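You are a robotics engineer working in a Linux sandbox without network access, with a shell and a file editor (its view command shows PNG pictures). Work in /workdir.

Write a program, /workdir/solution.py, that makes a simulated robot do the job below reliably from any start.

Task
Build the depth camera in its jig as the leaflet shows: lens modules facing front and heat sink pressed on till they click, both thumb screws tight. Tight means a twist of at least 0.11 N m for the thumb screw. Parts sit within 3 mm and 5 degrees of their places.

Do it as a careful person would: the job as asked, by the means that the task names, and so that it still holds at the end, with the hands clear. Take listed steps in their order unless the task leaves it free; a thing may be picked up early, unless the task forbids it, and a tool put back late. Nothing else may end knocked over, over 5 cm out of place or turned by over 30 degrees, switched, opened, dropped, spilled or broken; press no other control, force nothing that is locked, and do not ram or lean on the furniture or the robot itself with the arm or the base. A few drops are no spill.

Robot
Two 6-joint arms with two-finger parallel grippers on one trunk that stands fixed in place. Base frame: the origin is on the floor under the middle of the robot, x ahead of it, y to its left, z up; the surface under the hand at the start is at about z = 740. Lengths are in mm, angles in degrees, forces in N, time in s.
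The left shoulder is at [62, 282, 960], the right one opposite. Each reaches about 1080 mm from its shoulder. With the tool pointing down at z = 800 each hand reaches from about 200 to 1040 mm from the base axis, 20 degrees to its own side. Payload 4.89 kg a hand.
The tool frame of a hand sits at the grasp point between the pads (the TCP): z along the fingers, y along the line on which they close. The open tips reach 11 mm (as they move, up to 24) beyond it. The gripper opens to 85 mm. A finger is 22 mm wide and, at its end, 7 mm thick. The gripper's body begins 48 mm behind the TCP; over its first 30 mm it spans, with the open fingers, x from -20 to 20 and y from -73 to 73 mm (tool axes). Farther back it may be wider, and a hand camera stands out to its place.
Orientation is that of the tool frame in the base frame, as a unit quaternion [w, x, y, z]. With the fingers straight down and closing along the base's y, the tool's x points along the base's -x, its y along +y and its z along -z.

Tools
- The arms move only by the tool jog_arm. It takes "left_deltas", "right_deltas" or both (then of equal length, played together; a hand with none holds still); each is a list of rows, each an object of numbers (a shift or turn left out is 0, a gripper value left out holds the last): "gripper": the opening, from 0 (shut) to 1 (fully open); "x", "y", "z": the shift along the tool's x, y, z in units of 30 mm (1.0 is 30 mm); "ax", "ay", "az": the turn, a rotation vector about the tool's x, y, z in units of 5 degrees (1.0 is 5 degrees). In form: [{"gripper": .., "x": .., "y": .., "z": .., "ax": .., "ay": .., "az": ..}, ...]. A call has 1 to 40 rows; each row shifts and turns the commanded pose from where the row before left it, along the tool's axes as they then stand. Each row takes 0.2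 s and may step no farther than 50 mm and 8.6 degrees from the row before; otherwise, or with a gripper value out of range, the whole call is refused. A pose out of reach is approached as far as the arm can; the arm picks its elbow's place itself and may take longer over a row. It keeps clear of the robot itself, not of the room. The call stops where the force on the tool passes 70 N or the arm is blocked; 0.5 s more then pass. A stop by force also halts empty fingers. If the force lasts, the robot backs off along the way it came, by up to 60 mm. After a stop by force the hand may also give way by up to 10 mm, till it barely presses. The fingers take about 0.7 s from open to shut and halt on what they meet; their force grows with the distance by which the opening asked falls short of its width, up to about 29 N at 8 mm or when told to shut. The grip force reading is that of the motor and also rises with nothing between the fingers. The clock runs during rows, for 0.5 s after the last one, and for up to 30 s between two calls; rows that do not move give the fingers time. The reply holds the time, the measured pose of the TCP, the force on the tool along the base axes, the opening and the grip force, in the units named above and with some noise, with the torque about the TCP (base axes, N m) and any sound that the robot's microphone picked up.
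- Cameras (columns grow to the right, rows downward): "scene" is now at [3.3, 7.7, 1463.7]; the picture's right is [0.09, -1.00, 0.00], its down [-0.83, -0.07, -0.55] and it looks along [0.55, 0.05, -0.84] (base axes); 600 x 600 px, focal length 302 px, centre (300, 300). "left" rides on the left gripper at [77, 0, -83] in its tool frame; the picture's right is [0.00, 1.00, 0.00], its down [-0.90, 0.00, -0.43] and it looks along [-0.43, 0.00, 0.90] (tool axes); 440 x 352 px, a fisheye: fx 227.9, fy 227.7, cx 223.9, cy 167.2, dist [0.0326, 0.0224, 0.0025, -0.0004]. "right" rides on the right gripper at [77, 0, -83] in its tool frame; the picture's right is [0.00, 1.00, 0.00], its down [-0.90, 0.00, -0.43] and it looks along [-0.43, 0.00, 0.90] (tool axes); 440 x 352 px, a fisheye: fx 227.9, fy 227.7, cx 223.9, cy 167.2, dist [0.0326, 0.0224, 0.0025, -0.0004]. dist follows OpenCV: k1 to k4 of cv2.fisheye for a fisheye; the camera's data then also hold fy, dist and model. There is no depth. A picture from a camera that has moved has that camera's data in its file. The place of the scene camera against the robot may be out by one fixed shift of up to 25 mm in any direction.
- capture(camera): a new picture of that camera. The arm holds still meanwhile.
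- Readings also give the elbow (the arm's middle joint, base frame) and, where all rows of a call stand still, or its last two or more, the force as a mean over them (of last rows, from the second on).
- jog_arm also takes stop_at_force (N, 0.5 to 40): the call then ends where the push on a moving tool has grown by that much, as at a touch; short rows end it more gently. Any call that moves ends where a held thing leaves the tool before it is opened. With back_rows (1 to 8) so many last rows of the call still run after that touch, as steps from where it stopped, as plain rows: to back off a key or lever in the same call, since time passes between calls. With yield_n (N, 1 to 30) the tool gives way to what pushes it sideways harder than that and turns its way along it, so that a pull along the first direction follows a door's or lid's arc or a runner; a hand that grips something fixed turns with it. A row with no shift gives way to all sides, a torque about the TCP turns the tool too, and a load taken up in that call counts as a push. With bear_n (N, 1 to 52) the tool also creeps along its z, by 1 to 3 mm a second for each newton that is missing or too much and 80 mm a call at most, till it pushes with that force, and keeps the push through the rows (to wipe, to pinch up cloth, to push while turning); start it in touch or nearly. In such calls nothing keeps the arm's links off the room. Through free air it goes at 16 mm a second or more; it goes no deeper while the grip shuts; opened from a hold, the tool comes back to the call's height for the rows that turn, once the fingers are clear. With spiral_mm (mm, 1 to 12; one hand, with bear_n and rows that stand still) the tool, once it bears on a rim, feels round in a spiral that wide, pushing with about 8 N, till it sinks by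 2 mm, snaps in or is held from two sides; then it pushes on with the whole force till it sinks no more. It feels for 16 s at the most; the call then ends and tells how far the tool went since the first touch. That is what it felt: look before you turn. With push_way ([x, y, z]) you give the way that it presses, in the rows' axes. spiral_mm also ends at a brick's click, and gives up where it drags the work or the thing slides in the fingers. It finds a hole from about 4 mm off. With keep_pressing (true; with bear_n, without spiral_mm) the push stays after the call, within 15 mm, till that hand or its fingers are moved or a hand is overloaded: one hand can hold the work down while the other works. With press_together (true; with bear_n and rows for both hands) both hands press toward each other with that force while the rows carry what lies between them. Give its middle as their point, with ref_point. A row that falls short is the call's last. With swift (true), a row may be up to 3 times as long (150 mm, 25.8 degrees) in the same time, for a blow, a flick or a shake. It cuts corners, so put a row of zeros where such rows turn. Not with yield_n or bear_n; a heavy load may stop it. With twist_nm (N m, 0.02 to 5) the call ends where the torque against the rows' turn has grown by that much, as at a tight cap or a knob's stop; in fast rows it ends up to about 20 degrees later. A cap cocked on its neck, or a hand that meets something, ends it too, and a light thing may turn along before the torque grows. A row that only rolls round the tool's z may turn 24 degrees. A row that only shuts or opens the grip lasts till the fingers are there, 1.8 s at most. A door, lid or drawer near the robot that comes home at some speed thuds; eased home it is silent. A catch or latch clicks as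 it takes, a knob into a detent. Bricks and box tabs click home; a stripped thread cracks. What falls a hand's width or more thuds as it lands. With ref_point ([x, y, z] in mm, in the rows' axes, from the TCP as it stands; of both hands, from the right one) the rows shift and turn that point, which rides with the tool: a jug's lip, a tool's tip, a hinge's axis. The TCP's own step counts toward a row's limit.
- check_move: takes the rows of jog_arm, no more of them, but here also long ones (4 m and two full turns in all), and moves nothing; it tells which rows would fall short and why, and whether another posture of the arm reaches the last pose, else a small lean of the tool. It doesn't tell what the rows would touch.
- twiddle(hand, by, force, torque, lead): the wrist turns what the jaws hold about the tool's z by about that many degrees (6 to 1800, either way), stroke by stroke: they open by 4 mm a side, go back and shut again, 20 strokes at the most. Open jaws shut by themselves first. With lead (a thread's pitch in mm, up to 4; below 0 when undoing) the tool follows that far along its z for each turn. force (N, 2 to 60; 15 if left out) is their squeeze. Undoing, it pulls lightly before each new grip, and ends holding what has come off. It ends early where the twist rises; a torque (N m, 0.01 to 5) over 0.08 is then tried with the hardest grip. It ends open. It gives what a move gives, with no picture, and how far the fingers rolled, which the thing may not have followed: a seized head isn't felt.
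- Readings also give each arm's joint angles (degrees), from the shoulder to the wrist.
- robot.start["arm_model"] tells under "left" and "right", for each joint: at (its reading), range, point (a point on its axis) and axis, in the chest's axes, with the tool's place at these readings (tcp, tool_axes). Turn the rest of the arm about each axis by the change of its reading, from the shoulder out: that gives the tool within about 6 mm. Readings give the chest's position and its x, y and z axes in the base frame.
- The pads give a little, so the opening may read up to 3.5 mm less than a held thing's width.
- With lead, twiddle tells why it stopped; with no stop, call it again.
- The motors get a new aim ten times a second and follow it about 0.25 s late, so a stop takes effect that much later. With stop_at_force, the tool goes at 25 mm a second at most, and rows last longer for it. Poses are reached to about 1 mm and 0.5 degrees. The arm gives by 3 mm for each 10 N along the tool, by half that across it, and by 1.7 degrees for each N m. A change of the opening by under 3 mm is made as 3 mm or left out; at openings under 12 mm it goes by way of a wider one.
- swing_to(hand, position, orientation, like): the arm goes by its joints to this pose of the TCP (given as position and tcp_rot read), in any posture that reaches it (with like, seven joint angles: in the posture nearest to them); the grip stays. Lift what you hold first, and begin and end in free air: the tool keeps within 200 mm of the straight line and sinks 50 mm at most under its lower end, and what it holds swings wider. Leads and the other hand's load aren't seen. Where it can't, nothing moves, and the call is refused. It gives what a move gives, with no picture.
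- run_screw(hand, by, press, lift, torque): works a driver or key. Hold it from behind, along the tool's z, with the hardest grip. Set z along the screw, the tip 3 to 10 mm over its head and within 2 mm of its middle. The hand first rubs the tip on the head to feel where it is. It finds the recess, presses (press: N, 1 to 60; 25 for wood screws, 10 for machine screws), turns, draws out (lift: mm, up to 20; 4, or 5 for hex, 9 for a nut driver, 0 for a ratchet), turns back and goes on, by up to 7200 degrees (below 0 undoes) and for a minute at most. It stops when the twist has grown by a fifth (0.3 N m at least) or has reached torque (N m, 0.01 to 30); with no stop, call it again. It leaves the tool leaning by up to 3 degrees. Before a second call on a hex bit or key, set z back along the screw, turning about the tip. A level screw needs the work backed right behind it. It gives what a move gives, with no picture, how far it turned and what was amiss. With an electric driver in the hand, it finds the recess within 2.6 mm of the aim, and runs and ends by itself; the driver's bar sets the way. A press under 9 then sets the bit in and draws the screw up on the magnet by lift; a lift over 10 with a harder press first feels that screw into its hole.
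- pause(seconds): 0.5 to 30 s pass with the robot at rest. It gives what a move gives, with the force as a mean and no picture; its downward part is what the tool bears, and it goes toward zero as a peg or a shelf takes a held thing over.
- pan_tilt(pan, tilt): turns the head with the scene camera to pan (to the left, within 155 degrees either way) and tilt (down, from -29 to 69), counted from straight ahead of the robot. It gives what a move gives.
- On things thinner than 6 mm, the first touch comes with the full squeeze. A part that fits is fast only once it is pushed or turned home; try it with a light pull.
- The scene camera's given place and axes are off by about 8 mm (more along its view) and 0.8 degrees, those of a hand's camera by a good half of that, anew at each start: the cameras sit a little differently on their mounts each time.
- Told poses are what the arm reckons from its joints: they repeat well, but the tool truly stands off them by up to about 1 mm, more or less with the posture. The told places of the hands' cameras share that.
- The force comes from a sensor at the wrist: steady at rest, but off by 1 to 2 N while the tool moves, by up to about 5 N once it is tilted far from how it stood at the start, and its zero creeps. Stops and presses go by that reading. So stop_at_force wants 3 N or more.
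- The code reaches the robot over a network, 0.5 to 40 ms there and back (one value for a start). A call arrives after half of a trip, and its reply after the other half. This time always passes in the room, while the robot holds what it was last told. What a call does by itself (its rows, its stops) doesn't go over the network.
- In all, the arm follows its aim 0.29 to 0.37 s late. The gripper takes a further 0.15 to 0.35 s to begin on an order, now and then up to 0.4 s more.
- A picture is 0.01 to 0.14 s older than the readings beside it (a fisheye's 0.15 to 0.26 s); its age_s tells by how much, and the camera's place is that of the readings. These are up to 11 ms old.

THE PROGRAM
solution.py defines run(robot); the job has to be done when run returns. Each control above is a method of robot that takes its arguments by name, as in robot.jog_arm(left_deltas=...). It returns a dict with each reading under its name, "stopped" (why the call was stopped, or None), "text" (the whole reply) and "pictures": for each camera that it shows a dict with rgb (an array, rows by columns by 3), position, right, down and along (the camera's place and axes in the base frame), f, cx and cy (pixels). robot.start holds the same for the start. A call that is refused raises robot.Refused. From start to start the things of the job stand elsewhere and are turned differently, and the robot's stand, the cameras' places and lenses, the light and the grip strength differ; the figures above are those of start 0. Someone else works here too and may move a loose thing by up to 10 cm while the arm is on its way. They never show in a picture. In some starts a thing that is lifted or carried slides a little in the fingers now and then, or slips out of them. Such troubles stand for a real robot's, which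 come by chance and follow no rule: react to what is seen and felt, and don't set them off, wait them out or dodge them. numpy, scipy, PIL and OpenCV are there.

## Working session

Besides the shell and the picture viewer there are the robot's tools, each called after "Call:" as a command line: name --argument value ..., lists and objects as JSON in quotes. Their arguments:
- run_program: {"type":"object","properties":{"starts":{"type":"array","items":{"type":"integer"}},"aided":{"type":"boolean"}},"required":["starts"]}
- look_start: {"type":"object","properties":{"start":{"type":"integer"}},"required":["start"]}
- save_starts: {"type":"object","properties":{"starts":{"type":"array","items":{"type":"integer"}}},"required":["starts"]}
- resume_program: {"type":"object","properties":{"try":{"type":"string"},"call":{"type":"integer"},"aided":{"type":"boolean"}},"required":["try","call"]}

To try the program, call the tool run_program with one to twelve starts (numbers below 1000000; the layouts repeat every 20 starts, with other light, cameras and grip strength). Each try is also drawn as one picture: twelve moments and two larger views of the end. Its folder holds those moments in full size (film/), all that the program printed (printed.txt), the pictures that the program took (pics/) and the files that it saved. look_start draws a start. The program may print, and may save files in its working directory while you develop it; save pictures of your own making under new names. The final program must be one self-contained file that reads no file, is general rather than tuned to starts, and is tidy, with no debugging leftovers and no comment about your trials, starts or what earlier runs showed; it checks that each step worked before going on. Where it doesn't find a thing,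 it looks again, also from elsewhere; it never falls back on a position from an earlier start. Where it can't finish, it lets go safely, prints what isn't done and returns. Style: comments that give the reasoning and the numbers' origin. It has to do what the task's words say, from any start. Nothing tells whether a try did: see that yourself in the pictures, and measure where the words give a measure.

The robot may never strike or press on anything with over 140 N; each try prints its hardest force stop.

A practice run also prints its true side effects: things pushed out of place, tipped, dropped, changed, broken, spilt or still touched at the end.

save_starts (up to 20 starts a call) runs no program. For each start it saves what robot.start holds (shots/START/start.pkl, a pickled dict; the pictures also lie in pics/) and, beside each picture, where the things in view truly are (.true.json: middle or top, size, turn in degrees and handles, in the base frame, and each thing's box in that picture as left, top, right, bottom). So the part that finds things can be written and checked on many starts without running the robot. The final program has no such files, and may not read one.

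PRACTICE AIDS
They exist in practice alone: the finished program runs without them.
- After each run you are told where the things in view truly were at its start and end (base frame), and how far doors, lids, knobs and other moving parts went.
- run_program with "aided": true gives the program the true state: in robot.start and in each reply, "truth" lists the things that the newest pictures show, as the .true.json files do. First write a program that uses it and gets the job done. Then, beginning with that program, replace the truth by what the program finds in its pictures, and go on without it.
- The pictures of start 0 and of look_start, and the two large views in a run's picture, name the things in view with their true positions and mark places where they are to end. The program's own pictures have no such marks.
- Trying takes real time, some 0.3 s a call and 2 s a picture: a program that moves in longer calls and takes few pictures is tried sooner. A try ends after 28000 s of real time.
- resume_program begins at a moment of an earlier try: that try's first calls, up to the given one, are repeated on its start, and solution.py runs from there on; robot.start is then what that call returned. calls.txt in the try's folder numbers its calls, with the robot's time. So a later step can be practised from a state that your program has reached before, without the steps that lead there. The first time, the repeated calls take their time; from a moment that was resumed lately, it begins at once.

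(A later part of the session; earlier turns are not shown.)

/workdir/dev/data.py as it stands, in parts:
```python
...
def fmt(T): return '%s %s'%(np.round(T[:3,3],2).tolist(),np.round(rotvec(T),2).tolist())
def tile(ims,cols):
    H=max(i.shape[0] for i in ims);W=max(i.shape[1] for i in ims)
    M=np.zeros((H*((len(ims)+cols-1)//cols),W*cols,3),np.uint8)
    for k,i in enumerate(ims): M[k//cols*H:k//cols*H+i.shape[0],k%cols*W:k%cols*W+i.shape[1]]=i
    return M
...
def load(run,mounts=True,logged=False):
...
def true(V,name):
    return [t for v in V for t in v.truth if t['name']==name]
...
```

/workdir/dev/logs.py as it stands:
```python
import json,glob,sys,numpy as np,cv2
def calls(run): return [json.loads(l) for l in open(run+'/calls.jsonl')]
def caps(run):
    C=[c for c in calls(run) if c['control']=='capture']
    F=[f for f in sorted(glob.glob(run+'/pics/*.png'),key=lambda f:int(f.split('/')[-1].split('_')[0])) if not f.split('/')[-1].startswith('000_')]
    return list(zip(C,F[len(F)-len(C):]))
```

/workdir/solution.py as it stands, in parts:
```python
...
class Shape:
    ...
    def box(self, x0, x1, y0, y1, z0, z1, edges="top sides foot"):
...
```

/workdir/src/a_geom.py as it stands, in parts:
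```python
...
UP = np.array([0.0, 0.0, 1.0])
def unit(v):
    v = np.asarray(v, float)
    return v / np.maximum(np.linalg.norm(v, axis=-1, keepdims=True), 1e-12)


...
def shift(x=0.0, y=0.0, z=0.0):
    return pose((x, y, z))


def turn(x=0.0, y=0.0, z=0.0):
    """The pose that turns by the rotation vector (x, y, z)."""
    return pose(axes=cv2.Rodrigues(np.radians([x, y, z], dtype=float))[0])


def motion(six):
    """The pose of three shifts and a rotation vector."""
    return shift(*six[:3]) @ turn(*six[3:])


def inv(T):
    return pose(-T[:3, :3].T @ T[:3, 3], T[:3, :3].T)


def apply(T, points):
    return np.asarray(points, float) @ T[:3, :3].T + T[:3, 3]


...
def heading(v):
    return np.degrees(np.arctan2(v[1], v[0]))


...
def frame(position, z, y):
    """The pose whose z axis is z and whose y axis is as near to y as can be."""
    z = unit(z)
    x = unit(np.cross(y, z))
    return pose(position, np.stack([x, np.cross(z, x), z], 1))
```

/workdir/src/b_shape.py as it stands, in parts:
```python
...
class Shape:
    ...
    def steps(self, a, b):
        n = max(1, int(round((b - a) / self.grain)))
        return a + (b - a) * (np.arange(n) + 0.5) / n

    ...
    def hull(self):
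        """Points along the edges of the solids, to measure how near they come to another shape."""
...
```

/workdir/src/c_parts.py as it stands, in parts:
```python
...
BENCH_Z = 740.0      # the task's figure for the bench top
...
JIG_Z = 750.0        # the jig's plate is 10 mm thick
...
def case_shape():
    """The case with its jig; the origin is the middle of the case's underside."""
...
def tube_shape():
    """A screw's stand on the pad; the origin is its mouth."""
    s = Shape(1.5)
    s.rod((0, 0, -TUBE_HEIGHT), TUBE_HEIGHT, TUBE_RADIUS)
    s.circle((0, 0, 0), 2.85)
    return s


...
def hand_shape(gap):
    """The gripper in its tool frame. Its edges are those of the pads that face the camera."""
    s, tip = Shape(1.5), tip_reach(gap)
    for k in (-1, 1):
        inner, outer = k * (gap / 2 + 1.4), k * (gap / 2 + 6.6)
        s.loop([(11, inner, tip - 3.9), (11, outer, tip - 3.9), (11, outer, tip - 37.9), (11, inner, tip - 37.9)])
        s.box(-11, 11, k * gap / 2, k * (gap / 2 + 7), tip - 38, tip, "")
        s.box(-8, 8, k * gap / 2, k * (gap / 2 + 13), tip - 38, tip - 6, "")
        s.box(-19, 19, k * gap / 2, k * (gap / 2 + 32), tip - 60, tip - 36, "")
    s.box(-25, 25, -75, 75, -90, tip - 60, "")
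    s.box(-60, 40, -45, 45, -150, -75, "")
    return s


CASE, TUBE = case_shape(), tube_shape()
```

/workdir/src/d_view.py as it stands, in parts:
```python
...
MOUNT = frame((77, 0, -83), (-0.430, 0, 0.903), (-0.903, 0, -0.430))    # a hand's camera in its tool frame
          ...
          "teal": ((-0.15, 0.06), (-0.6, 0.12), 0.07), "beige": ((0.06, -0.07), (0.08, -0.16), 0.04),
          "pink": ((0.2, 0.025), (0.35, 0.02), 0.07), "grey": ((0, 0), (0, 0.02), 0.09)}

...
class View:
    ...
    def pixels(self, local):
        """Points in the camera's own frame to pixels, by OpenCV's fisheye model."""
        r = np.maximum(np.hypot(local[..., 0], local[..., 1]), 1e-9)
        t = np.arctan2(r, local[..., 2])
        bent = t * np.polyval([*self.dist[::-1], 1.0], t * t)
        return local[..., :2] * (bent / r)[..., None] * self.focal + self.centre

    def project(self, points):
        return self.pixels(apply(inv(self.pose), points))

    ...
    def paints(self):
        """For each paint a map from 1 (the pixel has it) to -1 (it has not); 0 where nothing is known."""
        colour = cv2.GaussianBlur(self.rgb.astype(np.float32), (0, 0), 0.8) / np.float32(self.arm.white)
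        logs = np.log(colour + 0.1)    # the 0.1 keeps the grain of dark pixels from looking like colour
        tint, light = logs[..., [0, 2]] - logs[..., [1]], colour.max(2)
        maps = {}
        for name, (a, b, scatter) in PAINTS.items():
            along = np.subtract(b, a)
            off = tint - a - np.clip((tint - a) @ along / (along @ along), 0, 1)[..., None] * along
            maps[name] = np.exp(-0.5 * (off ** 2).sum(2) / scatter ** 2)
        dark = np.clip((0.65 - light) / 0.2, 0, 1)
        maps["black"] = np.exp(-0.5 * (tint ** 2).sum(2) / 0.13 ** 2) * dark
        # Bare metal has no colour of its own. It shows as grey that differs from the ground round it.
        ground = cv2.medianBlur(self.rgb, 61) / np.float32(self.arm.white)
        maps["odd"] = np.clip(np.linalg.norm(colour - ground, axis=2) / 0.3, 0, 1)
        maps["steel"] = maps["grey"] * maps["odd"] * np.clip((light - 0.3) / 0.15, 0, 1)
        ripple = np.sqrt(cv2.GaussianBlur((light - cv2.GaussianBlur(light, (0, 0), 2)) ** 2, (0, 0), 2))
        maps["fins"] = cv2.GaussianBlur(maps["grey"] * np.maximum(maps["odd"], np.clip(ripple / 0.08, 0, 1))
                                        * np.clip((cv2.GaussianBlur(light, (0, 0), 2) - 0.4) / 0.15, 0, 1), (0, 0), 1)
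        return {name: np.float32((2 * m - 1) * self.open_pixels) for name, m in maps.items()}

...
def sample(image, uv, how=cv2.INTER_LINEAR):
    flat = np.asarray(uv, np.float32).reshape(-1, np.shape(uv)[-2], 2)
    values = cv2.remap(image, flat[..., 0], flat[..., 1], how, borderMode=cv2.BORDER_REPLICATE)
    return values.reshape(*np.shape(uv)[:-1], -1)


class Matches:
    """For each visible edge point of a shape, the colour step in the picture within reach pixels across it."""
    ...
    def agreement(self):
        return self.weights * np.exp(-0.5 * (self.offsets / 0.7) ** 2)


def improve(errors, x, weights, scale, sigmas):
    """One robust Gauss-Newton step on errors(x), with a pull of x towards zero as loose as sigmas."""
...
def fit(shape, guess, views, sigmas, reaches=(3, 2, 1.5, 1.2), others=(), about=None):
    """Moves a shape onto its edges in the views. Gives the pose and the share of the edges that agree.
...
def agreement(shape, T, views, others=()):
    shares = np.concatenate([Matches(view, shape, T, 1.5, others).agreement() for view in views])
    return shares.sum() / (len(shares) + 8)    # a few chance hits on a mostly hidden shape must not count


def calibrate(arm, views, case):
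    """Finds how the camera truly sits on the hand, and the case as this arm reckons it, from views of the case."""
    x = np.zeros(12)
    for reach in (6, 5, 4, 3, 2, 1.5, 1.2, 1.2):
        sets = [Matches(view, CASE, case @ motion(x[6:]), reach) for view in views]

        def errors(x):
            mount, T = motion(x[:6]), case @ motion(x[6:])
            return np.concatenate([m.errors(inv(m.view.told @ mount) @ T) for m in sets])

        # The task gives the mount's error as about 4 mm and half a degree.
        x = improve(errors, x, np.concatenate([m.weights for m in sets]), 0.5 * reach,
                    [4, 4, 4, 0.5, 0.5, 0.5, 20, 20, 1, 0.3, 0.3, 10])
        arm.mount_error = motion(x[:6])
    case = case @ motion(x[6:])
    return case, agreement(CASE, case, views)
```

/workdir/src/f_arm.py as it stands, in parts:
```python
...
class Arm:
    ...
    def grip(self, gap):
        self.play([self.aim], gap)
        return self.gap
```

View /workdir/v/m.png

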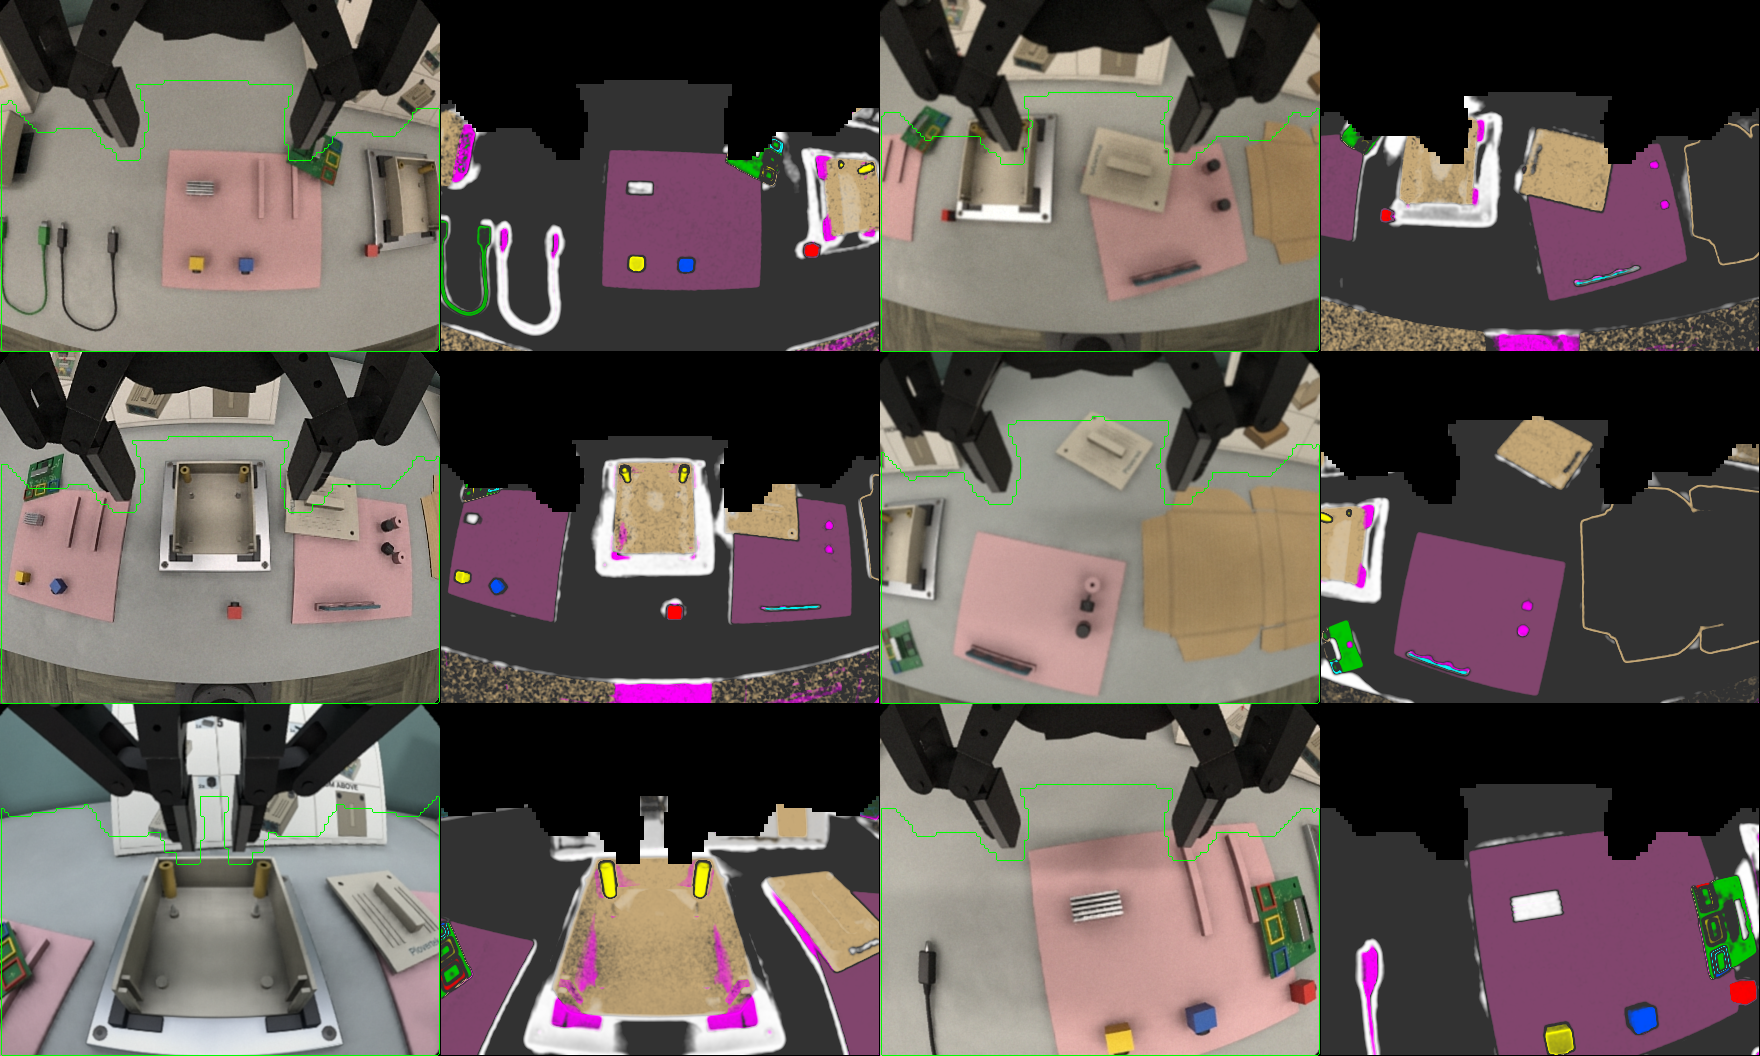

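```bash
cd /workdir && python3 - <<'E'
p='src/c_parts.py'; s=open(p).read()
s=s.replace('''        s.box(-19, 19, k * gap / 2, k * (gap / 2 + 32), tip - 60, tip - 36, "")
    s.box(-25, 25, -75, 75, -90, tip - 60, "")
    s.box(-60, 40, -45, 45, -150, -75, "")
''','''        s.box(-13, 13, k * gap / 2, k * (gap / 2 + 20), tip - 50, tip - 34, "")
        s.box(-19, 19, k * (gap / 2 + 1), k * (gap / 2 + 32), -60, tip - 45, "")
    s.box(-20, 20, -73, 73, -90, -52, "")
    s.box(-60, 40, -45, 45, -150, -75, "")
''')
s=s.replace('''CASE, TUBE = case_shape(), tube_shape()''','''CASE, TUBE = case_shape(), tube_shape()''')
open(p,'w').write(s)
p='src/d_view.py'; s=open(p).read()
s=s.replace('''"pink": ((0.2, 0.025), (0.35, 0.02), 0.07), "grey": ((0, 0), (0, 0.02), 0.09)}''','''"pink": ((0.2, 0.025), (0.35, 0.02), 0.07), "grey": ((0, 0), (0, 0.02), 0.09),
          "black": ((0, 0), (0.1, 0.02), 0.13)}''')
s=s.replace('''        dark = np.clip((0.65 - light) / 0.2, 0, 1)
        maps["black"] = np.exp(-0.5 * (tint ** 2).sum(2) / 0.13 ** 2) * dark
''','''        maps["black"] *= np.clip((0.68 - light) / 0.2, 0, 1)
''')
open(p,'w').write(s)
E
cat > src/e_find.py <<'E'


# ---------------------------------------------------------------------------
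# Finding things: a colour tells roughly where, the painted skin how it lies, the edges exactly.
# ---------------------------------------------------------------------------
RANDOM = np.random.default_rng(0)


def spots(paint, size, views, count):
    """The places on the bench where a patch of that paint and size stands out most, best first."""
    cell = 3.0
    grid = np.stack(np.meshgrid(np.arange(250, 1050, cell), np.arange(-750, 750, cell), [BENCH_Z + 15]), -1)[:, :, 0]
    found, seen = 0, 0
    for view in views:
        uv = view.project(grid)
        found += np.maximum(sample(view.paints[paint], uv)[..., 0], 0)
        seen += sample(view.open_pixels, uv)[..., 0]
    share, n = found / np.maximum(seen, 1), size / cell
    merit = ndimage.gaussian_filter(share, 0.3 * n) - 0.8 * ndimage.gaussian_filter(share, n)
    peaks = (merit == ndimage.maximum_filter(merit, int(n) + 1)) & (merit > 0.02)
    return list(grid[peaks][np.argsort(-merit[peaks])[:count]])


def evidence(shape, poses, views):
    """For each pose, the area (mm2) of skin that shows the right paint, less the area that shows a wrong one."""
    points, normals, paints = shape.skin
    names, layer = np.unique(paints, return_inverse=True)
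    total = 0
    for view in views:
        in_camera = np.float32(inv(view.pose) @ poses)
        axes = in_camera[:, :3, :3].transpose(0, 2, 1)
        local = points @ axes + in_camera[:, None, :3, 3]
        facing = np.maximum(-((normals @ axes) * unit(local)).sum(2), 0)
        uv = np.clip(view.pixels(local), 0, view.size - 1) + layer[:, None] * [0, view.size[1]]
        total += (facing * sample(np.vstack([view.paints[name] for name in names]), uv)[..., 0]).sum(1)
    return total / len(views)


def jittered(poses, centre, shifts, turns):
    """Each pose shifted, and turned about centre (in its own frame), at random along and about the base's axes."""
    new = poses.copy()
    spin = Rotation.from_rotvec(RANDOM.normal(size=(len(poses), 3)) * turns, degrees=True).as_matrix()
    new[:, :3, :3] = spin @ poses[:, :3, :3]
    new[:, :3, 3] += (poses[:, :3, :3] - new[:, :3, :3]) @ centre + RANDOM.normal(size=(len(poses), 3)) * shifts
    return new


def search(shape, spot, views, ups, tilt):
    """The best few poses near that spot, by evolution from random ones. ups are the shape's axes that may point up."""
    corners = shape.hull[::max(1, len(shape.hull) // 150)]
    centre = (corners.min(0) + corners.max(0)) / 2
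    radius = np.linalg.norm(corners - centre, axis=1).max()

    def merit(poses):
        # Nothing sinks into the bench, and little lies higher than the pads and their rails.
        foot = (poses[:, 2, :3] @ corners.T).min(1) + poses[:, 2, 3] - BENCH_Z
        return evidence(shape, poses, views) - radius * (np.maximum(-1 - foot, 0) + 0.03 * np.maximum(foot - 5, 0))

    poses = np.array([turn(z=RANDOM.uniform(0, 360)) @ inv(frame((0, 0, 0), ups[i % len(ups)], (0.6, 0.5, 0.4)))
                      for i in range(360)])
    poses[:, :3, 3] = spot - poses[:, :3, :3] @ centre
    poses = jittered(poses, centre, (0.15 * radius, 0.15 * radius, 2), (tilt / 2, tilt / 2, 0))
    merits = merit(poses)
    # Many lines of descent at first, so that look-alike poses are all tried; then fewer, with finer steps.
    for lines, step in ((36, 1.0), (18, 0.6), (9, 0.35), (4, 0.2)):
        best = np.argsort(-merits)[:lines]
        poses, merits = poses[best], merits[best]
        for _ in range(6):
            young = jittered(np.repeat(poses, 144 // lines, 0), centre, step * (1.5 + 0.04 * radius),
                             step * np.array([tilt / 3, tilt / 3, 9]))
            young_merits = merit(young).reshape(lines, -1)
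            pick = young_merits.argmax(1)
            better = young_merits.max(1) > merits
            poses[better] = young.reshape(lines, -1, 4, 4)[better, pick[better]]
            merits = np.maximum(merits, young_merits.max(1))
    order = np.argsort(-merits)
    return poses[order], merits[order]
E
cat > dev/c3.py <<'E'
exec(open('/workdir/dev/data.py').read())
for s in range(20):
    arms,V=load(s,False); C=true(V,'camera case')[0]['centre']; C=shift(C[0],C[1],750)@turn(z=-90)
    vs=V[:1]; t=time.time(); out=[]
    for p in spots('beige',100,vs,3):
        P,m=search(CASE,p,vs,[UP],0); T=P[0]; T=shift(T[0,3],T[1,3],750)@turn(z=heading(T[:3,0]))
        T,a=fit(CASE,T,vs,[10,10,10,.5,.5,5],(5,4,3,2,1.5)); out.append((m[0],a,fmt(inv(C)@T)))
    print(s,'%.1fs'%(time.time()-t),*['| %d %.2f %s'%o for o in out])
E
python3 dev/c3.py
```

```text
0 1.1s | 13226 0.80 [-0.75, -2.76, -1.15] [-0.66, -0.41, -0.11] | 5130 0.25 [159.05, 24.94, -6.81] [0.24, 0.25, 174.09] | 1799 0.21 [-307.47, -310.16, -4.37] [-0.01, -0.01, 81.9]
1 1.0s | 13219 0.77 [1.77, 0.11, -0.91] [-0.36, -0.28, 0.19] | 8263 0.15 [61.68, -153.35, 3.4] [0.13, -0.15, 31.0] | 3706 0.16 [-23.71, 258.57, -4.09] [-0.09, 0.01, -128.42]
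2 1.0s | 12446 0.78 [-0.98, 2.17, 2.1] [-0.39, 0.1, 0.05] | 5745 0.16 [176.21, 28.94, 9.19] [0.03, -0.19, 114.33] | 1039 0.12 [-168.19, -296.48, 3.72] [0.07, 0.05, 87.91]
3 1.0s | 6386 0.18 [208.22, -44.4, 2.75] [0.15, -0.23, 38.64] | 10897 0.87 [1.51, -4.91, -3.48] [0.23, -0.64, -0.15] | 3184 0.16 [187.05, 245.74, 1.17] [-0.06, -0.05, 139.08]
4 1.0s | 12696 0.79 [3.33, -3.86, 7.05] [-0.68, 0.06, 0.28] | 3598 0.18 [167.25, 19.98, 12.96] [-0.04, -0.18, 10.52] | 1453 0.21 [49.39, 215.62, 1.76] [-0.02, -0.03, 63.02]
5 1.0s | 9892 0.75 [4.1, -0.71, -9.89] [-0.2, 0.13, 0.21] | 2740 0.19 [173.8, -7.93, 4.86] [0.46, -0.46, 80.56] | 3976 0.13 [38.2, 208.0, -1.84] [-0.05, -0.23, -46.59]
6 1.0s | 13255 0.84 [-2.29, -1.91, -1.18] [-0.04, 0.04, 0.15] | 7536 0.19 [178.17, 9.46, 5.71] [-0.16, 0.28, 71.24] | 4100 0.19 [196.55, 177.4, -3.72] [-0.15, -0.12, -97.92]
7 1.0s | 12291 0.65 [-2.14, -5.06, 3.13] [-0.77, 0.21, 0.11] | 4135 0.18 [232.2, 51.27, -15.18] [-0.05, 0.01, 172.14] | 1916 0.12 [-278.07, -307.39, 2.72] [0.02, -0.02, -173.07]
8 1.0s | 13773 0.76 [-0.35, -3.26, -0.74] [-0.29, -0.01, -0.64] | 7237 0.19 [185.03, -13.42, 12.76] [0.14, -0.06, 75.78] | 4869 0.21 [211.17, 197.97, 1.16] [-0.0, 0.05, -95.5]
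9 1.0s | 12681 0.72 [0.13, -0.75, 1.59] [0.41, 0.15, 0.17] | 7187 0.16 [215.97, -42.85, 2.46] [-0.33, 0.08, 62.9] | 943 0.08 [122.49, -304.92, -3.5] [-0.05, 0.0, -169.02]
10 1.0s | 13172 0.71 [6.91, -4.22, 1.26] [0.08, -0.38, 0.04] | 8308 0.20 [220.51, -7.52, 14.75] [0.18, -0.25, 101.42] | 2588 0.09 [87.82, -317.91, 9.29] [-0.01, 0.01, -79.38]
11 1.0s | 13712 0.83 [2.32, 0.42, 0.97] [-0.08, -0.05, -0.01] | 5608 0.19 [162.59, 31.83, 0.04] [0.0, 0.09, 90.15] | 3677 0.24 [41.05, 256.58, 7.21] [-0.02, -0.07, -127.39]
12 1.0s | 12861 0.86 [0.73, -0.91, -4.13] [0.06, -0.42, -0.12] | 6520 0.34 [198.46, -37.1, -12.89] [-0.03, -0.45, 122.22] | 1981 0.21 [-213.32, -314.53, -5.34] [-0.0, -0.14, -168.1]
13 1.0s | 9548 0.86 [2.5, -0.02, 9.11] [0.38, -0.06, 0.05] | 2279 0.09 [34.9, -312.09, 3.19] [0.0, -0.07, -78.11] | 2034 0.21 [-216.04, -324.04, -2.63] [-0.02, -0.13, 82.31]
14 1.0s | 8626 0.17 [58.14, -166.61, -2.91] [0.03, -0.17, -34.52] | 13664 0.80 [-4.45, -3.74, 1.29] [-0.48, 0.52, -0.33] | 4018 0.23 [29.6, 253.42, 5.05] [-0.02, -0.05, -123.77]
15 1.0s | 12254 0.82 [-0.28, -0.54, -6.61] [0.25, 0.16, -0.5] | 5100 0.24 [174.79, -91.35, 12.66] [-0.11, -0.08, 110.7] | 3523 0.22 [-336.71, -322.75, 4.91] [-0.27, -0.05, -160.8]
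16 1.0s | 13369 0.78 [3.18, -1.58, 1.22] [-0.51, -0.34, 0.8] | 6728 0.14 [194.85, -18.06, 13.01] [0.06, -0.2, 55.67] | 975 0.46 [-38.25, 244.37, -10.01] [-0.02, -0.05, 102.73]
17 1.0s | 11824 0.82 [3.82, -5.67, -12.64] [-0.44, -0.6, -0.43] | 8084 0.22 [55.95, -150.6, -3.56] [-0.05, 0.15, -79.75] | 5534 0.16 [7.35, 197.38, -5.5] [-0.09, -0.21, 133.77]
18 1.0s | 7580 0.18 [200.32, 12.49, 8.21] [-0.05, -0.18, 38.92] | 12360 0.82 [9.92, -4.75, 8.42] [-0.58, -0.37, -0.29] | 4832 0.22 [129.85, 228.77, -4.91] [0.22, 0.07, 73.66]
19 1.0s | 7652 0.19 [186.06, 45.11, -2.28] [-0.12, -0.07, 97.65] | 13065 0.85 [2.19, -3.64, 2.95] [-0.5, -0.09, -0.39] | 4206 0.22 [-32.88, 199.37, 1.87] [-0.02, -0.2, -103.72]
```

```bash
cd /workdir && python3 - <<'E'
p='src/d_view.py'; s=open(p).read()
a=s.index('def calibrate')
s=s[:a]+'''def calibrate(arm, views, case):
    """Finds how the camera truly sits on the hand, and the case as this arm reckons it, from views of the case."""
    def attempt(depth):
        x = np.zeros(12)
        x[2] = depth
        for reach in (10, 8, 6, 5, 4, 3, 2, 1.5, 1.5, 1.2):
            arm.mount_error = motion(x[:6])
            sets = [Matches(view, CASE, case @ motion(x[6:]), reach) for view in views]
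            # The finger pads tie the camera to the grip; they are too narrow to be matched from far off.
            pads = [Matches(view, view.hand, view.tool, reach) for view in views if reach <= 2]

            def errors(x):
                mount, T = motion(x[:6]), case @ motion(x[6:])
                return np.concatenate([m.errors(inv(m.view.told @ mount) @ T) for m in sets]
                                      + [m.errors(inv(MOUNT @ mount)) for m in pads])

            # The task gives the mount's error as about 4 mm and half a degree.
            x = improve(errors, x, np.concatenate([m.weights for m in sets] + [4 * m.weights for m in pads]),
                        0.5 * reach, [4, 4, 6, 0.5, 0.5, 0.5, 20, 20, 1, 0.3, 0.3, 10])
        arm.mount_error, T = motion(x[:6]), case @ motion(x[6:])
        return agreement(CASE, T, views), arm.mount_error, T

    share, arm.mount_error, case = max(map(attempt, (-8, 0, 8)), key=lambda result: result[0])
    return case, share
'''
open(p,'w').write(s)
E
cat > dev/c1.py <<'E'
exec(open('/workdir/dev/data.py').read())
M={}
for s in range(20):
    arms,V=load(s,False); C=true(V,'camera case')[0]['centre']; C=shift(C[0],C[1],750)@turn(z=-90)
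    vs=V[:1]; out=[]
    for p in spots('beige',100,vs,2):
        P,m=search(CASE,p,vs,[UP],0); T=P[0]; T=shift(T[0,3],T[1,3],750)@turn(z=heading(T[:3,0]))
        out.append(fit(CASE,T,vs,[10,10,10,.5,.5,5],(5,4,3,2,1.5)))
    T=max(out,key=lambda o:o[1])[0]; case=shift(T[0,3],T[1,3],750)@turn(z=heading(T[:3,0]))
    for k,a in arms.items():
        vs=[v for v in V if v.tag=='calib' and v.arm is a]
        t=time.time(); case,sc=calibrate(a,vs,case); M[s,k]=(a.mount_error,case)
        m=[Matches(v,v.hand,v.tool,2) for v in vs]
        print(s,k,fmt(inv(C)@case),'%.2f'%sc,fmt(a.mount_error),'pads %.2f'%np.concatenate([x.agreement() for x in m]).mean(),'%.1fs'%(time.time()-t))
pickle.dump(M,open('dev/mounts.pkl','wb'))
E
python3 dev/c1.py
```

```text
0 left [-0.38, 0.43, 0.01] [-0.08, 0.14, -0.12] 0.85 [-3.75, 2.69, -0.14] [-0.05, 0.56, 0.12] pads 0.93 1.3s
0 right [-0.18, 0.17, -0.45] [-0.07, 0.17, 0.05] 0.72 [3.7, 2.43, -2.62] [-0.24, 0.23, -0.27] pads 0.94 1.3s
1 left [0.32, -0.88, 0.18] [0.0, 0.0, 0.07] 0.79 [-0.11, 0.6, -0.63] [0.27, 0.24, 0.18] pads 0.96 1.3s
1 right [0.24, -0.04, 0.36] [0.02, -0.03, 0.21] 0.79 [0.55, -3.08, -1.86] [0.16, 0.13, 0.02] pads 0.94 1.3s
2 left [-0.3, -0.47, 0.41] [-0.16, 0.08, 0.1] 0.80 [-1.05, -4.72, 1.65] [-0.27, -0.01, -0.07] pads 0.94 1.3s
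2 right [-0.18, -0.02, -0.48] [-0.13, 0.18, 0.12] 0.82 [-2.01, 2.53, 5.27] [0.55, 0.19, 0.03] pads 0.96 1.3s
3 left [0.38, 0.08, 0.17] [0.01, 0.06, 0.08] 0.81 [-2.05, 5.35, -3.0] [0.1, 0.66, -0.12] pads 0.95 1.2s
3 right [0.08, -0.09, -0.34] [-0.07, 0.04, 0.09] 0.78 [-0.43, 1.13, 1.9] [-0.35, 0.15, 0.21] pads 0.94 1.1s
4 left [0.13, 0.75, 1.58] [-0.07, 0.07, 0.18] 0.82 [3.96, 1.94, 6.55] [-0.25, -0.12, 0.11] pads 0.94 1.3s
4 right [0.28, -0.24, -0.87] [-0.06, 0.08, 0.06] 0.86 [1.49, 0.5, -9.85] [0.44, -0.19, -0.09] pads 0.95 1.2s
5 left [-0.21, 0.17, 0.49] [-0.02, 0.02, 0.12] 0.72 [4.3, 1.54, -10.73] [-0.23, -0.13, 0.01] pads 0.90 1.2s
5 right [0.1, 0.46, -0.43] [0.04, -0.07, 0.28] 0.83 [3.03, -0.52, 0.41] [-0.06, 0.29, -0.17] pads 0.92 1.2s
6 left [-0.75, -0.26, -0.3] [-0.05, 0.21, 0.18] 0.80 [-2.42, 4.29, 0.49] [0.47, 0.31, -0.11] pads 0.94 1.2s
6 right [-0.4, 0.24, -0.22] [0.03, 0.05, 0.09] 0.81 [1.08, 0.44, 0.3] [0.37, -0.02, -0.17] pads 0.95 1.2s
7 left [0.64, 0.11, -0.05] [-0.12, 0.06, 0.0] 0.72 [-2.4, 0.68, 4.09] [-0.52, -0.12, -0.02] pads 0.94 1.2s
7 right [0.21, 0.11, -0.39] [0.04, 0.09, -1.38] 0.79 [-3.5, 7.78, 3.74] [-0.1, -0.31, 1.16] pads 0.52 1.1s
8 left [-0.15, -0.64, 0.18] [-0.13, 0.13, 0.09] 0.81 [-1.36, 1.61, -0.64] [-0.32, 0.21, -0.67] pads 0.96 1.1s
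8 right [-0.4, -0.2, -0.87] [-0.18, 0.22, 0.02] 0.68 [-0.59, 4.29, -5.31] [0.22, 0.25, -0.37] pads 0.86 1.1s
9 left [-0.6, 0.34, 0.76] [-0.03, 0.07, 0.14] 0.78 [0.02, 2.07, 0.43] [0.33, 0.21, -0.02] pads 0.93 1.2s
9 right [-0.05, -0.51, 0.09] [-0.05, 0.04, 0.03] 0.80 [-2.52, 0.7, 1.74] [0.34, 0.23, 0.13] pads 0.96 1.2s
10 left [0.22, -0.79, 0.21] [-0.05, 0.14, 0.09] 0.75 [4.46, 0.93, 1.73] [-0.35, 0.45, 0.12] pads 0.94 1.2s
10 right [-0.68, -0.33, 0.0] [-0.04, 0.13, 0.11] 0.76 [1.2, -4.95, 2.45] [0.11, 0.43, 0.47] pads 0.95 1.2s
11 left [-0.78, 0.09, 0.27] [0.0, 0.12, 0.05] 0.83 [2.35, 1.35, 1.68] [0.39, 0.11, -0.05] pads 0.94 1.2s
11 right [-0.2, 0.76, 0.5] [0.08, 0.1, -0.01] 0.82 [1.01, 2.3, 3.81] [0.08, 0.43, 0.06] pads 0.95 1.1s
12 left [-1.63, -0.65, -0.16] [-0.04, 0.27, -0.2] 0.83 [-0.21, 0.17, -3.86] [-0.07, 0.41, 0.25] pads 0.89 1.2s
12 right [-0.12, -0.44, -1.01] [-0.07, 0.06, 0.1] 0.75 [-1.35, 1.83, -4.53] [0.39, 0.03, -0.02] pads 0.94 1.1s
13 left [-0.08, -0.33, 1.13] [-0.06, -0.04, 0.06] 0.84 [1.03, -1.36, 6.66] [0.18, 0.32, -0.01] pads 0.95 1.2s
13 right [-0.55, 0.02, -0.61] [0.04, 0.17, 0.22] 0.75 [-4.52, -2.23, 2.22] [-0.38, 0.3, 0.09] pads 0.90 1.2s
14 left [-1.08, -0.91, 0.8] [-0.23, 0.15, 0.07] 0.83 [-0.54, 2.15, 0.95] [0.01, -0.48, -0.53] pads 0.95 1.1s
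14 right [-0.27, -0.27, -0.41] [-0.16, 0.22, -0.08] 0.81 [4.48, 3.12, -8.76] [0.4, 0.23, 0.03] pads 0.96 1.2s
15 left [-0.52, 0.86, 0.54] [-0.01, 0.12, 0.07] 0.82 [1.83, 1.52, -6.33] [-0.1, -0.39, -0.5] pads 0.96 1.2s
15 right [0.26, -0.01, -0.79] [-0.01, 0.05, -0.01] 0.83 [-1.69, 1.85, -0.35] [0.02, -0.14, 0.55] pads 0.96 1.2s
16 left [0.28, 0.34, 0.46] [-0.1, 0.01, 0.01] 0.80 [0.14, 1.44, 1.94] [0.11, 0.6, 0.54] pads 0.96 1.2s
16 right [-0.48, -0.37, -0.43] [-0.13, 0.15, 0.16] 0.73 [2.03, -1.56, 2.03] [0.34, 0.4, -0.17] pads 0.93 1.2s
17 left [-1.04, -0.29, -0.68] [-0.02, 0.29, 0.52] 0.81 [-0.37, 3.98, -10.7] [-0.65, 1.17, -0.7] pads 0.53 1.2s
17 right [-0.36, 0.15, -0.22] [-0.02, 0.09, -0.07] 0.83 [0.85, 0.86, 5.62] [0.74, 0.59, 0.1] pads 0.94 1.2s
18 left [5.24, -4.3, -0.23] [-0.45, -0.15, -0.18] 0.55 [2.45, 0.56, 7.01] [0.49, 0.4, -0.23] pads 0.15 1.2s
18 right [-0.6, -1.04, -0.15] [-0.18, 0.18, 0.13] 0.81 [-1.54, 3.8, -1.29] [0.46, 0.22, 0.32] pads 0.95 1.2s
19 left [0.22, 0.74, 0.4] [0.01, -0.02, 0.12] 0.80 [1.11, 1.89, 3.7] [-0.21, 0.21, -0.36] pads 0.93 1.2s
19 right [-0.01, 0.19, -0.05] [0.14, -0.01, 0.12] 0.82 [-0.09, -1.76, 2.01] [-0.27, 0.51, -0.43] pads 0.97 1.2s
```

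```bash
cd /workdir && cat > /tmp/a.py <<'E'
exec(open('/workdir/dev/data.py').read())
ims=[]
for s,k in ((7,'right'),(17,'left'),(18,'left')):
    arms,V=load(s); a=arms[k]
    for v in [v for v in V if v.tag=='calib' and v.arm is a]:
        T,sc=fit(CASE,a.case,[v],[10,10,10,1,1,3],(8,6,4,3,2,1.5)); print(s,v.name,fmt(inv(a.case)@T),'%.2f %.2f'%(sc,agreement(CASE,a.case,[v])),fmt(v.tool),v.gap)
        r=v.rgb[...,::-1].copy(); r=cv2.resize(r,None,fx=1,fy=1)
        for sh,T in((CASE,a.case),(v.hand,v.tool)):
            m=Matches(v,sh,T,1.5)
            for p,w in zip(v.project(apply(T,m.points)),m.agreement()): r[int(p[1]+.5),int(p[0]+.5)]=(0,255,0) if w>.3 else (0,0,255)
        ims.append(r[::-1,::-1])
cv2.imwrite('v/m.png',tile(ims,4))
E
python3 /tmp/a.py
```

```text
7 058_right [0.1, -0.01, -0.14] [-0.13, 0.14, -0.0] 0.82 0.81 [695.86, 93.51, 879.61] [-127.4, 127.13, -0.01] 85.1
7 060_right [0.09, 0.1, -0.12] [0.09, -0.0, 0.04] 0.81 0.79 [710.26, 80.0, 880.55] [-0.09, 179.89, -0.3] 85.1
7 063_right [-0.27, -0.14, 0.19] [0.12, 0.49, 0.14] 0.76 0.71 [694.57, 80.55, 849.5] [0.26, 155.12, 0.19] 19.6
7 065_right [0.02, -0.01, -0.21] [-0.13, -0.15, -0.04] 0.81 0.81 [696.96, 66.8, 879.7] [-127.09, -127.39, -0.07] 85.1
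17 006_left [-0.07, 0.06, -0.32] [-0.21, -0.19, -0.03] 0.86 0.84 [595.05, 64.35, 879.68] [-127.35, -126.95, -0.41] 85.2
17 009_left [0.06, 0.09, 0.09] [0.17, -0.09, -0.06] 0.82 0.81 [610.35, 79.42, 879.94] [0.39, 179.89, 0.5] 85.2
17 011_left [0.29, 0.33, -0.04] [0.41, -0.36, -0.07] 0.76 0.70 [595.61, 79.92, 849.89] [0.39, 154.8, 0.35] 19.7
17 014_left [-0.08, -0.13, -0.07] [-0.23, 0.18, 0.06] 0.86 0.85 [594.89, 94.89, 880.02] [127.42, -126.87, 0.18] 84.7
18 006_left [-6.33, 0.34, -1.19] [-0.09, 3.73, 1.0] 0.50 0.36 [594.13, 65.06, 880.57] [-126.88, -127.33, -0.17] 85.3
18 009_left [0.12, -0.07, 0.91] [-0.44, -0.02, 0.07] 0.78 0.70 [610.05, 80.16, 880.28] [-0.14, -179.69, 0.02] 85.3
18 011_left [-0.02, 0.86, -0.51] [-0.38, 0.01, 0.02] 0.74 0.69 [594.44, 79.31, 850.09] [-0.02, 154.63, -0.14] 20.4
18 014_left [-0.06, -0.66, 0.22] [-0.83, -0.43, 0.31] 0.51 0.46 [595.64, 95.67, 880.57] [127.25, -127.2, -0.08] 84.7
```

View /workdir/v/m.png

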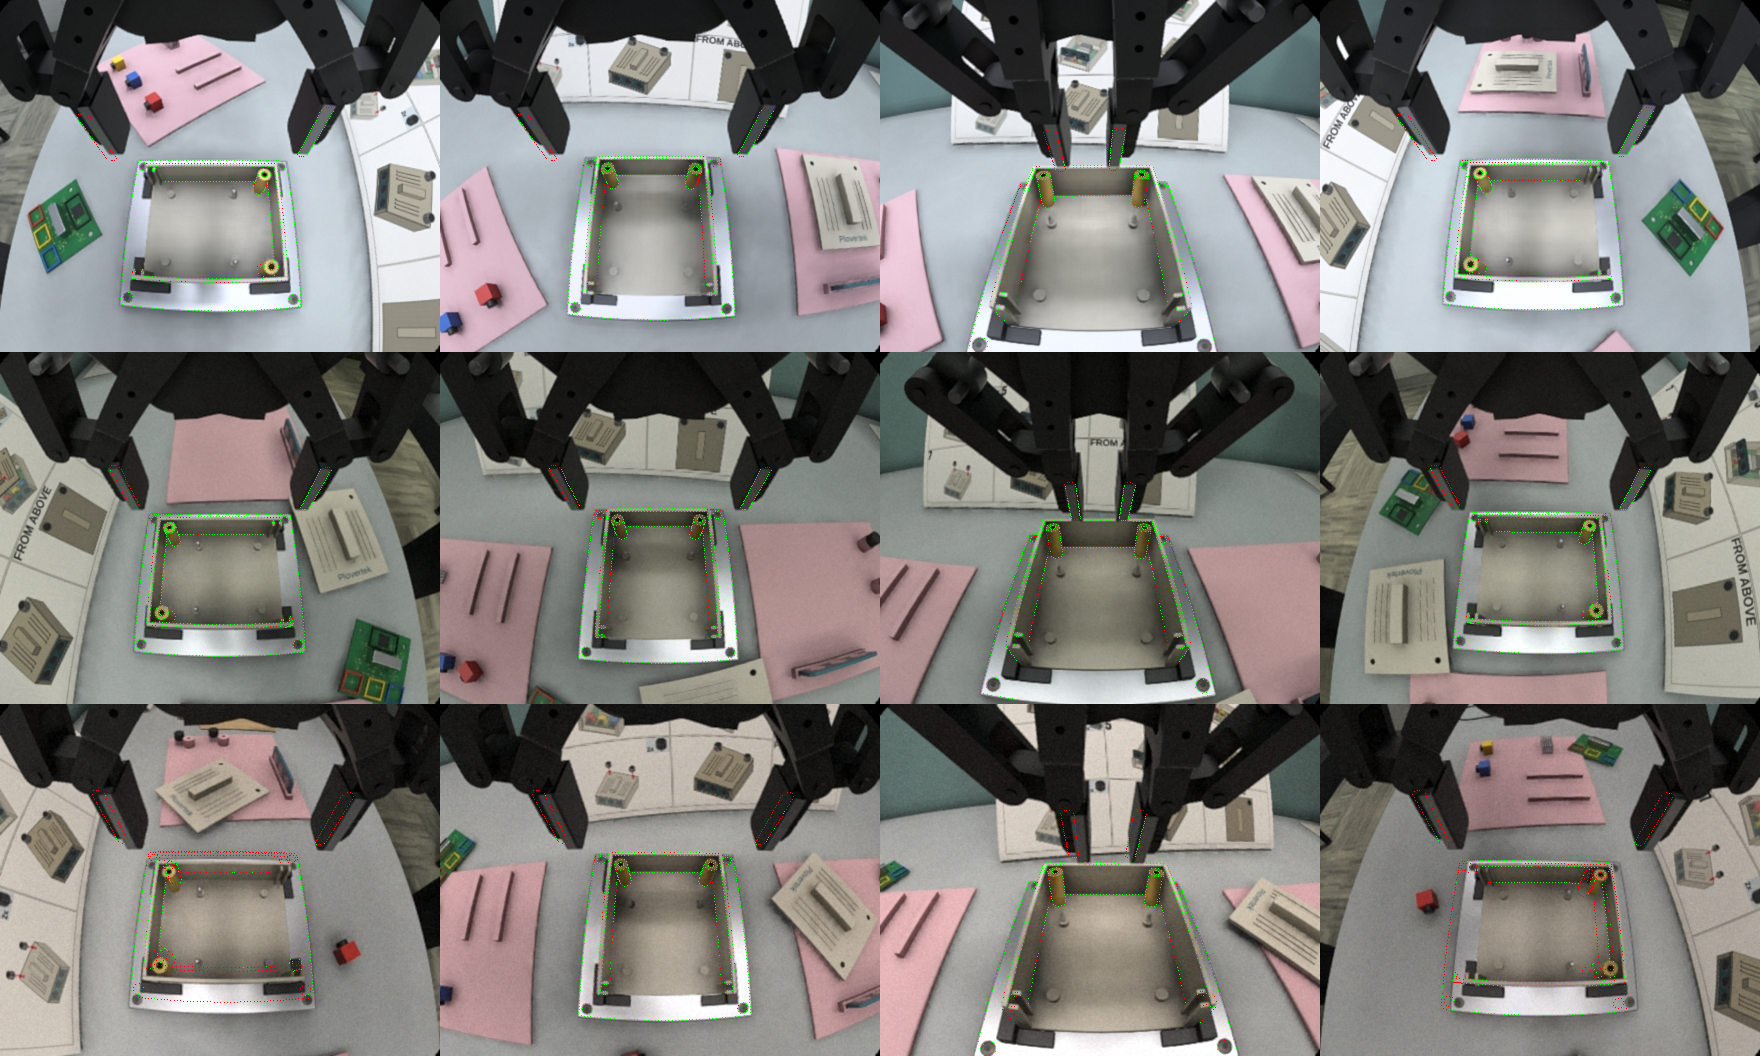

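```bash
cd /workdir && python3 - <<'E'
p='src/d_view.py'; s=open(p).read()
a=s.index('\n\ndef calibrate')
s=s[:a]
open(p,'w').write(s)
p='src/e_find.py'; s=open(p).read()
s+='''

def find_case(view, places):
    """The case as one picture shows it, wherever the camera truly sits, and the share of its edges that agree."""
    results = [(None, 0.0)]
    for place in places:
        T = search(CASE, place, [view], [UP], 0)[0][0]
        results += [fit(CASE, shift(*T[:2, 3], JIG_Z + off) @ turn(z=heading(T[:3, 0])), [view],
                        [10, 10, 10, 0.5, 0.5, 5], (6, 4, 3, 2, 1.5)) for off in (-8, 0, 8)]
    return max(results, key=lambda result: result[1])


def calibrate(arm, views, case):
    """Finds how the camera truly sits on the hand, and the case as this arm reckons it, from views of the case."""
    x = np.zeros(12)

    def errors(x):
        mount, T = motion(x[:6]), case @ motion(x[6:])
        return np.concatenate([m.errors(inv(m.view.told @ mount) @ T) for m in sets]
                              + [m.errors(inv(MOUNT @ mount)) for m in pads])

    def step(scale):
        # The task gives the mount's error as about 4 mm and half a degree.
        return improve(errors, x, np.concatenate([m.weights for m in sets] + [4 * m.weights for m in pads]),
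                       scale, [4, 4, 6, 0.5, 0.5, 0.5, 20, 20, 1, 0.3, 0.3, 10])

    # The case has many edges side by side, so each picture is first matched by itself.
    sets = [Matches(view, CASE, find_case(view, [apply(case, (0, 0, 15))])[0], 1.5) for view in views]
    pads = []
    for scale in (30, 8, 3, 1):
        x = step(scale)
    # Then the finger pads join in: they tie the camera to the grip.
    for reach in (2, 1.5, 1.2):
        arm.mount_error = motion(x[:6])
        sets = [Matches(view, CASE, case @ motion(x[6:]), reach) for view in views]
        pads = [Matches(view, view.hand, view.tool, reach) for view in views]
        x = step(0.5 * reach)
    arm.mount_error, case = motion(x[:6]), case @ motion(x[6:])
    return case, min(agreement(CASE, case, [view]) for view in views)
'''
open(p,'w').write(s)
E
cat > dev/c1.py <<'E'
exec(open('/workdir/dev/data.py').read())
M={}
for s in range(20):
    arms,V=load(s,False); C=true(V,'camera case')[0]['centre']; C=shift(C[0],C[1],750)@turn(z=-90)
    T,sc=find_case(V[0],spots('beige',100,V[:1],2)); case=shift(T[0,3],T[1,3],750)@turn(z=heading(T[:3,0]))
    for k,a in arms.items():
        vs=[v for v in V if v.tag=='calib' and v.arm is a]
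        t=time.time(); case,sc=calibrate(a,vs,case); M[s,k]=(a.mount_error,case)
        m=[Matches(v,v.hand,v.tool,2) for v in vs]
        print(s,k,fmt(inv(C)@case),'%.2f'%sc,fmt(a.mount_error),'pads %.2f'%np.concatenate([x.agreement() for x in m]).mean(),'%.1fs'%(time.time()-t))
pickle.dump(M,open('dev/mounts.pkl','wb'))
E
python3 dev/c1.py > /tmp/o.txt; awk '{print $1,$2,$9,$(NF-1),$NF}' /tmp/o.txt | paste - - - -; grep -E '^(7|17|18|12) ' /tmp/o.txt
```

```text
0 left 0.76 0.93 1.9s	0 right 0.65 0.94 1.9s	1 left 0.70 0.96 2.0s	1 right 0.76 0.94 1.9s
2 left 0.75 0.94 1.9s	2 right 0.79 0.96 1.9s	3 left 0.75 0.95 2.0s	3 right 0.72 0.94 2.1s
4 left 0.79 0.94 2.1s	4 right 0.81 0.95 2.1s	5 left 0.67 0.90 1.9s	5 right 0.78 0.92 1.9s
6 left 0.69 0.94 1.8s	6 right 0.74 0.95 1.9s	7 left 0.61 0.94 2.0s	7 right 0.71 0.52 1.9s
8 left 0.75 0.96 1.9s	8 right 0.65 0.86 2.0s	9 left 0.70 0.93 1.9s	9 right 0.74 0.96 2.0s
10 left 0.71 0.94 1.9s	10 right 0.69 0.95 1.9s	11 left 0.78 0.94 1.9s	11 right 0.77 0.95 1.8s
12 left 0.76 0.89 1.9s	12 right 0.70 0.94 1.9s	13 left 0.79 0.95 1.8s	13 right 0.69 0.90 1.8s
14 left 0.77 0.95 1.9s	14 right 0.76 0.96 1.9s	15 left 0.75 0.96 2.0s	15 right 0.78 0.96 2.0s
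16 left 0.74 0.96 2.0s	16 right 0.68 0.93 1.9s	17 left 0.74 0.96 1.9s	17 right 0.80 0.94 1.9s
18 left 0.72 0.93 1.8s	18 right 0.76 0.95 1.8s	19 left 0.75 0.93 1.8s	19 right 0.71 0.97 1.8s
7 left [0.64, 0.11, -0.05] [-0.11, 0.06, 0.0] 0.61 [-2.4, 0.68, 4.09] [-0.52, -0.12, -0.02] pads 0.94 2.0s
7 right [0.21, 0.11, -0.4] [0.03, 0.09, -1.39] 0.71 [-3.5, 7.78, 3.74] [-0.1, -0.32, 1.17] pads 0.52 1.9s
12 left [-1.63, -0.65, -0.16] [-0.04, 0.27, -0.2] 0.76 [-0.21, 0.17, -3.86] [-0.07, 0.41, 0.26] pads 0.89 1.9s
12 right [-0.12, -0.44, -1.01] [-0.07, 0.06, 0.1] 0.70 [-1.35, 1.83, -4.53] [0.39, 0.03, -0.02] pads 0.94 1.9s
17 left [-1.07, -0.27, -0.07] [-0.12, 0.28, -0.18] 0.74 [0.05, 5.76, -10.98] [-0.27, 0.94, -0.03] pads 0.96 1.9s
17 right [-0.36, 0.15, -0.21] [-0.02, 0.09, -0.07] 0.80 [0.85, 0.86, 5.62] [0.74, 0.59, 0.1] pads 0.94 1.9s
18 left [0.52, 0.48, 0.64] [-0.11, 0.09, -0.04] 0.72 [6.24, 2.27, 8.5] [-0.23, 0.67, -0.14] pads 0.93 1.8s
18 right [-0.6, -1.04, -0.13] [-0.15, 0.2, 0.13] 0.76 [-1.54, 3.8, -1.3] [0.45, 0.22, 0.32] pads 0.95 1.8s
```

```bash
cd /workdir && sed -i 's/    for reach in (2, 1.5, 1.2):/    for reach in (6, 4, 3, 2, 1.5, 1.2):/; s/sets = \[Matches(view, CASE, case @ motion(x\[6:\]), reach) for view in views\]/sets = [Matches(view, CASE, case @ motion(x[6:]), min(reach, 2)) for view in views]/' src/e_find.py && python3 dev/c1.py > /tmp/o.txt; awk '{print $1,$2,$8,$9,$(NF-1)}' /tmp/o.txt | paste - - - -; grep -E '^(7|17|18|12) ' /tmp/o.txt
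```

```text
0 left -0.12] 0.76 0.93	0 right 0.05] 0.65 0.94	1 left 0.07] 0.70 0.96	1 right 0.21] 0.76 0.94
2 left 0.1] 0.75 0.94	2 right 0.12] 0.79 0.96	3 left 0.08] 0.75 0.95	3 right 0.09] 0.72 0.94
4 left 0.18] 0.79 0.94	4 right 0.06] 0.81 0.96	5 left 0.12] 0.67 0.90	5 right 0.28] 0.78 0.92
6 left 0.18] 0.69 0.94	6 right 0.09] 0.74 0.95	7 left 0.0] 0.61 0.94	7 right -0.08] 0.72 0.93
8 left 0.09] 0.75 0.96	8 right 0.03] 0.65 0.86	9 left 0.14] 0.70 0.93	9 right 0.03] 0.74 0.96
10 left 0.09] 0.71 0.94	10 right 0.11] 0.69 0.95	11 left 0.05] 0.78 0.94	11 right -0.01] 0.77 0.95
12 left -0.16] 0.75 0.90	12 right 0.1] 0.70 0.94	13 left 0.06] 0.79 0.95	13 right 0.23] 0.69 0.90
14 left 0.07] 0.77 0.95	14 right -0.07] 0.76 0.96	15 left 0.07] 0.75 0.96	15 right -0.01] 0.78 0.96
16 left 0.01] 0.74 0.96	16 right 0.16] 0.68 0.93	17 left -0.18] 0.74 0.96	17 right -0.07] 0.80 0.94
18 left -0.04] 0.72 0.93	18 right 0.13] 0.76 0.95	19 left 0.12] 0.75 0.93	19 right 0.12] 0.72 0.97
7 left [0.64, 0.11, -0.05] [-0.11, 0.06, 0.0] 0.61 [-2.4, 0.68, 4.1] [-0.52, -0.12, -0.02] pads 0.94 2.0s
7 right [0.37, 0.09, -1.73] [0.29, 0.11, -0.08] 0.72 [-4.43, 5.3, 4.43] [-0.61, 0.17, -0.03] pads 0.93 2.0s
12 left [-1.62, -0.65, -0.2] [-0.04, 0.28, -0.16] 0.75 [-0.29, 0.15, -3.82] [-0.08, 0.43, 0.22] pads 0.90 2.0s
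12 right [-0.12, -0.44, -1.01] [-0.07, 0.06, 0.1] 0.70 [-1.35, 1.83, -4.53] [0.39, 0.03, -0.02] pads 0.94 2.2s
17 left [-1.07, -0.27, -0.08] [-0.12, 0.28, -0.18] 0.74 [0.05, 5.76, -10.98] [-0.27, 0.94, -0.04] pads 0.96 2.1s
17 right [-0.36, 0.15, -0.21] [-0.02, 0.09, -0.07] 0.80 [0.85, 0.86, 5.62] [0.74, 0.59, 0.1] pads 0.94 2.1s
18 left [0.52, 0.48, 0.64] [-0.11, 0.09, -0.04] 0.72 [6.24, 2.27, 8.5] [-0.23, 0.67, -0.14] pads 0.93 2.2s
18 right [-0.6, -1.04, -0.13] [-0.15, 0.2, 0.13] 0.76 [-1.54, 3.8, -1.3] [0.45, 0.22, 0.32] pads 0.95 2.1s
```

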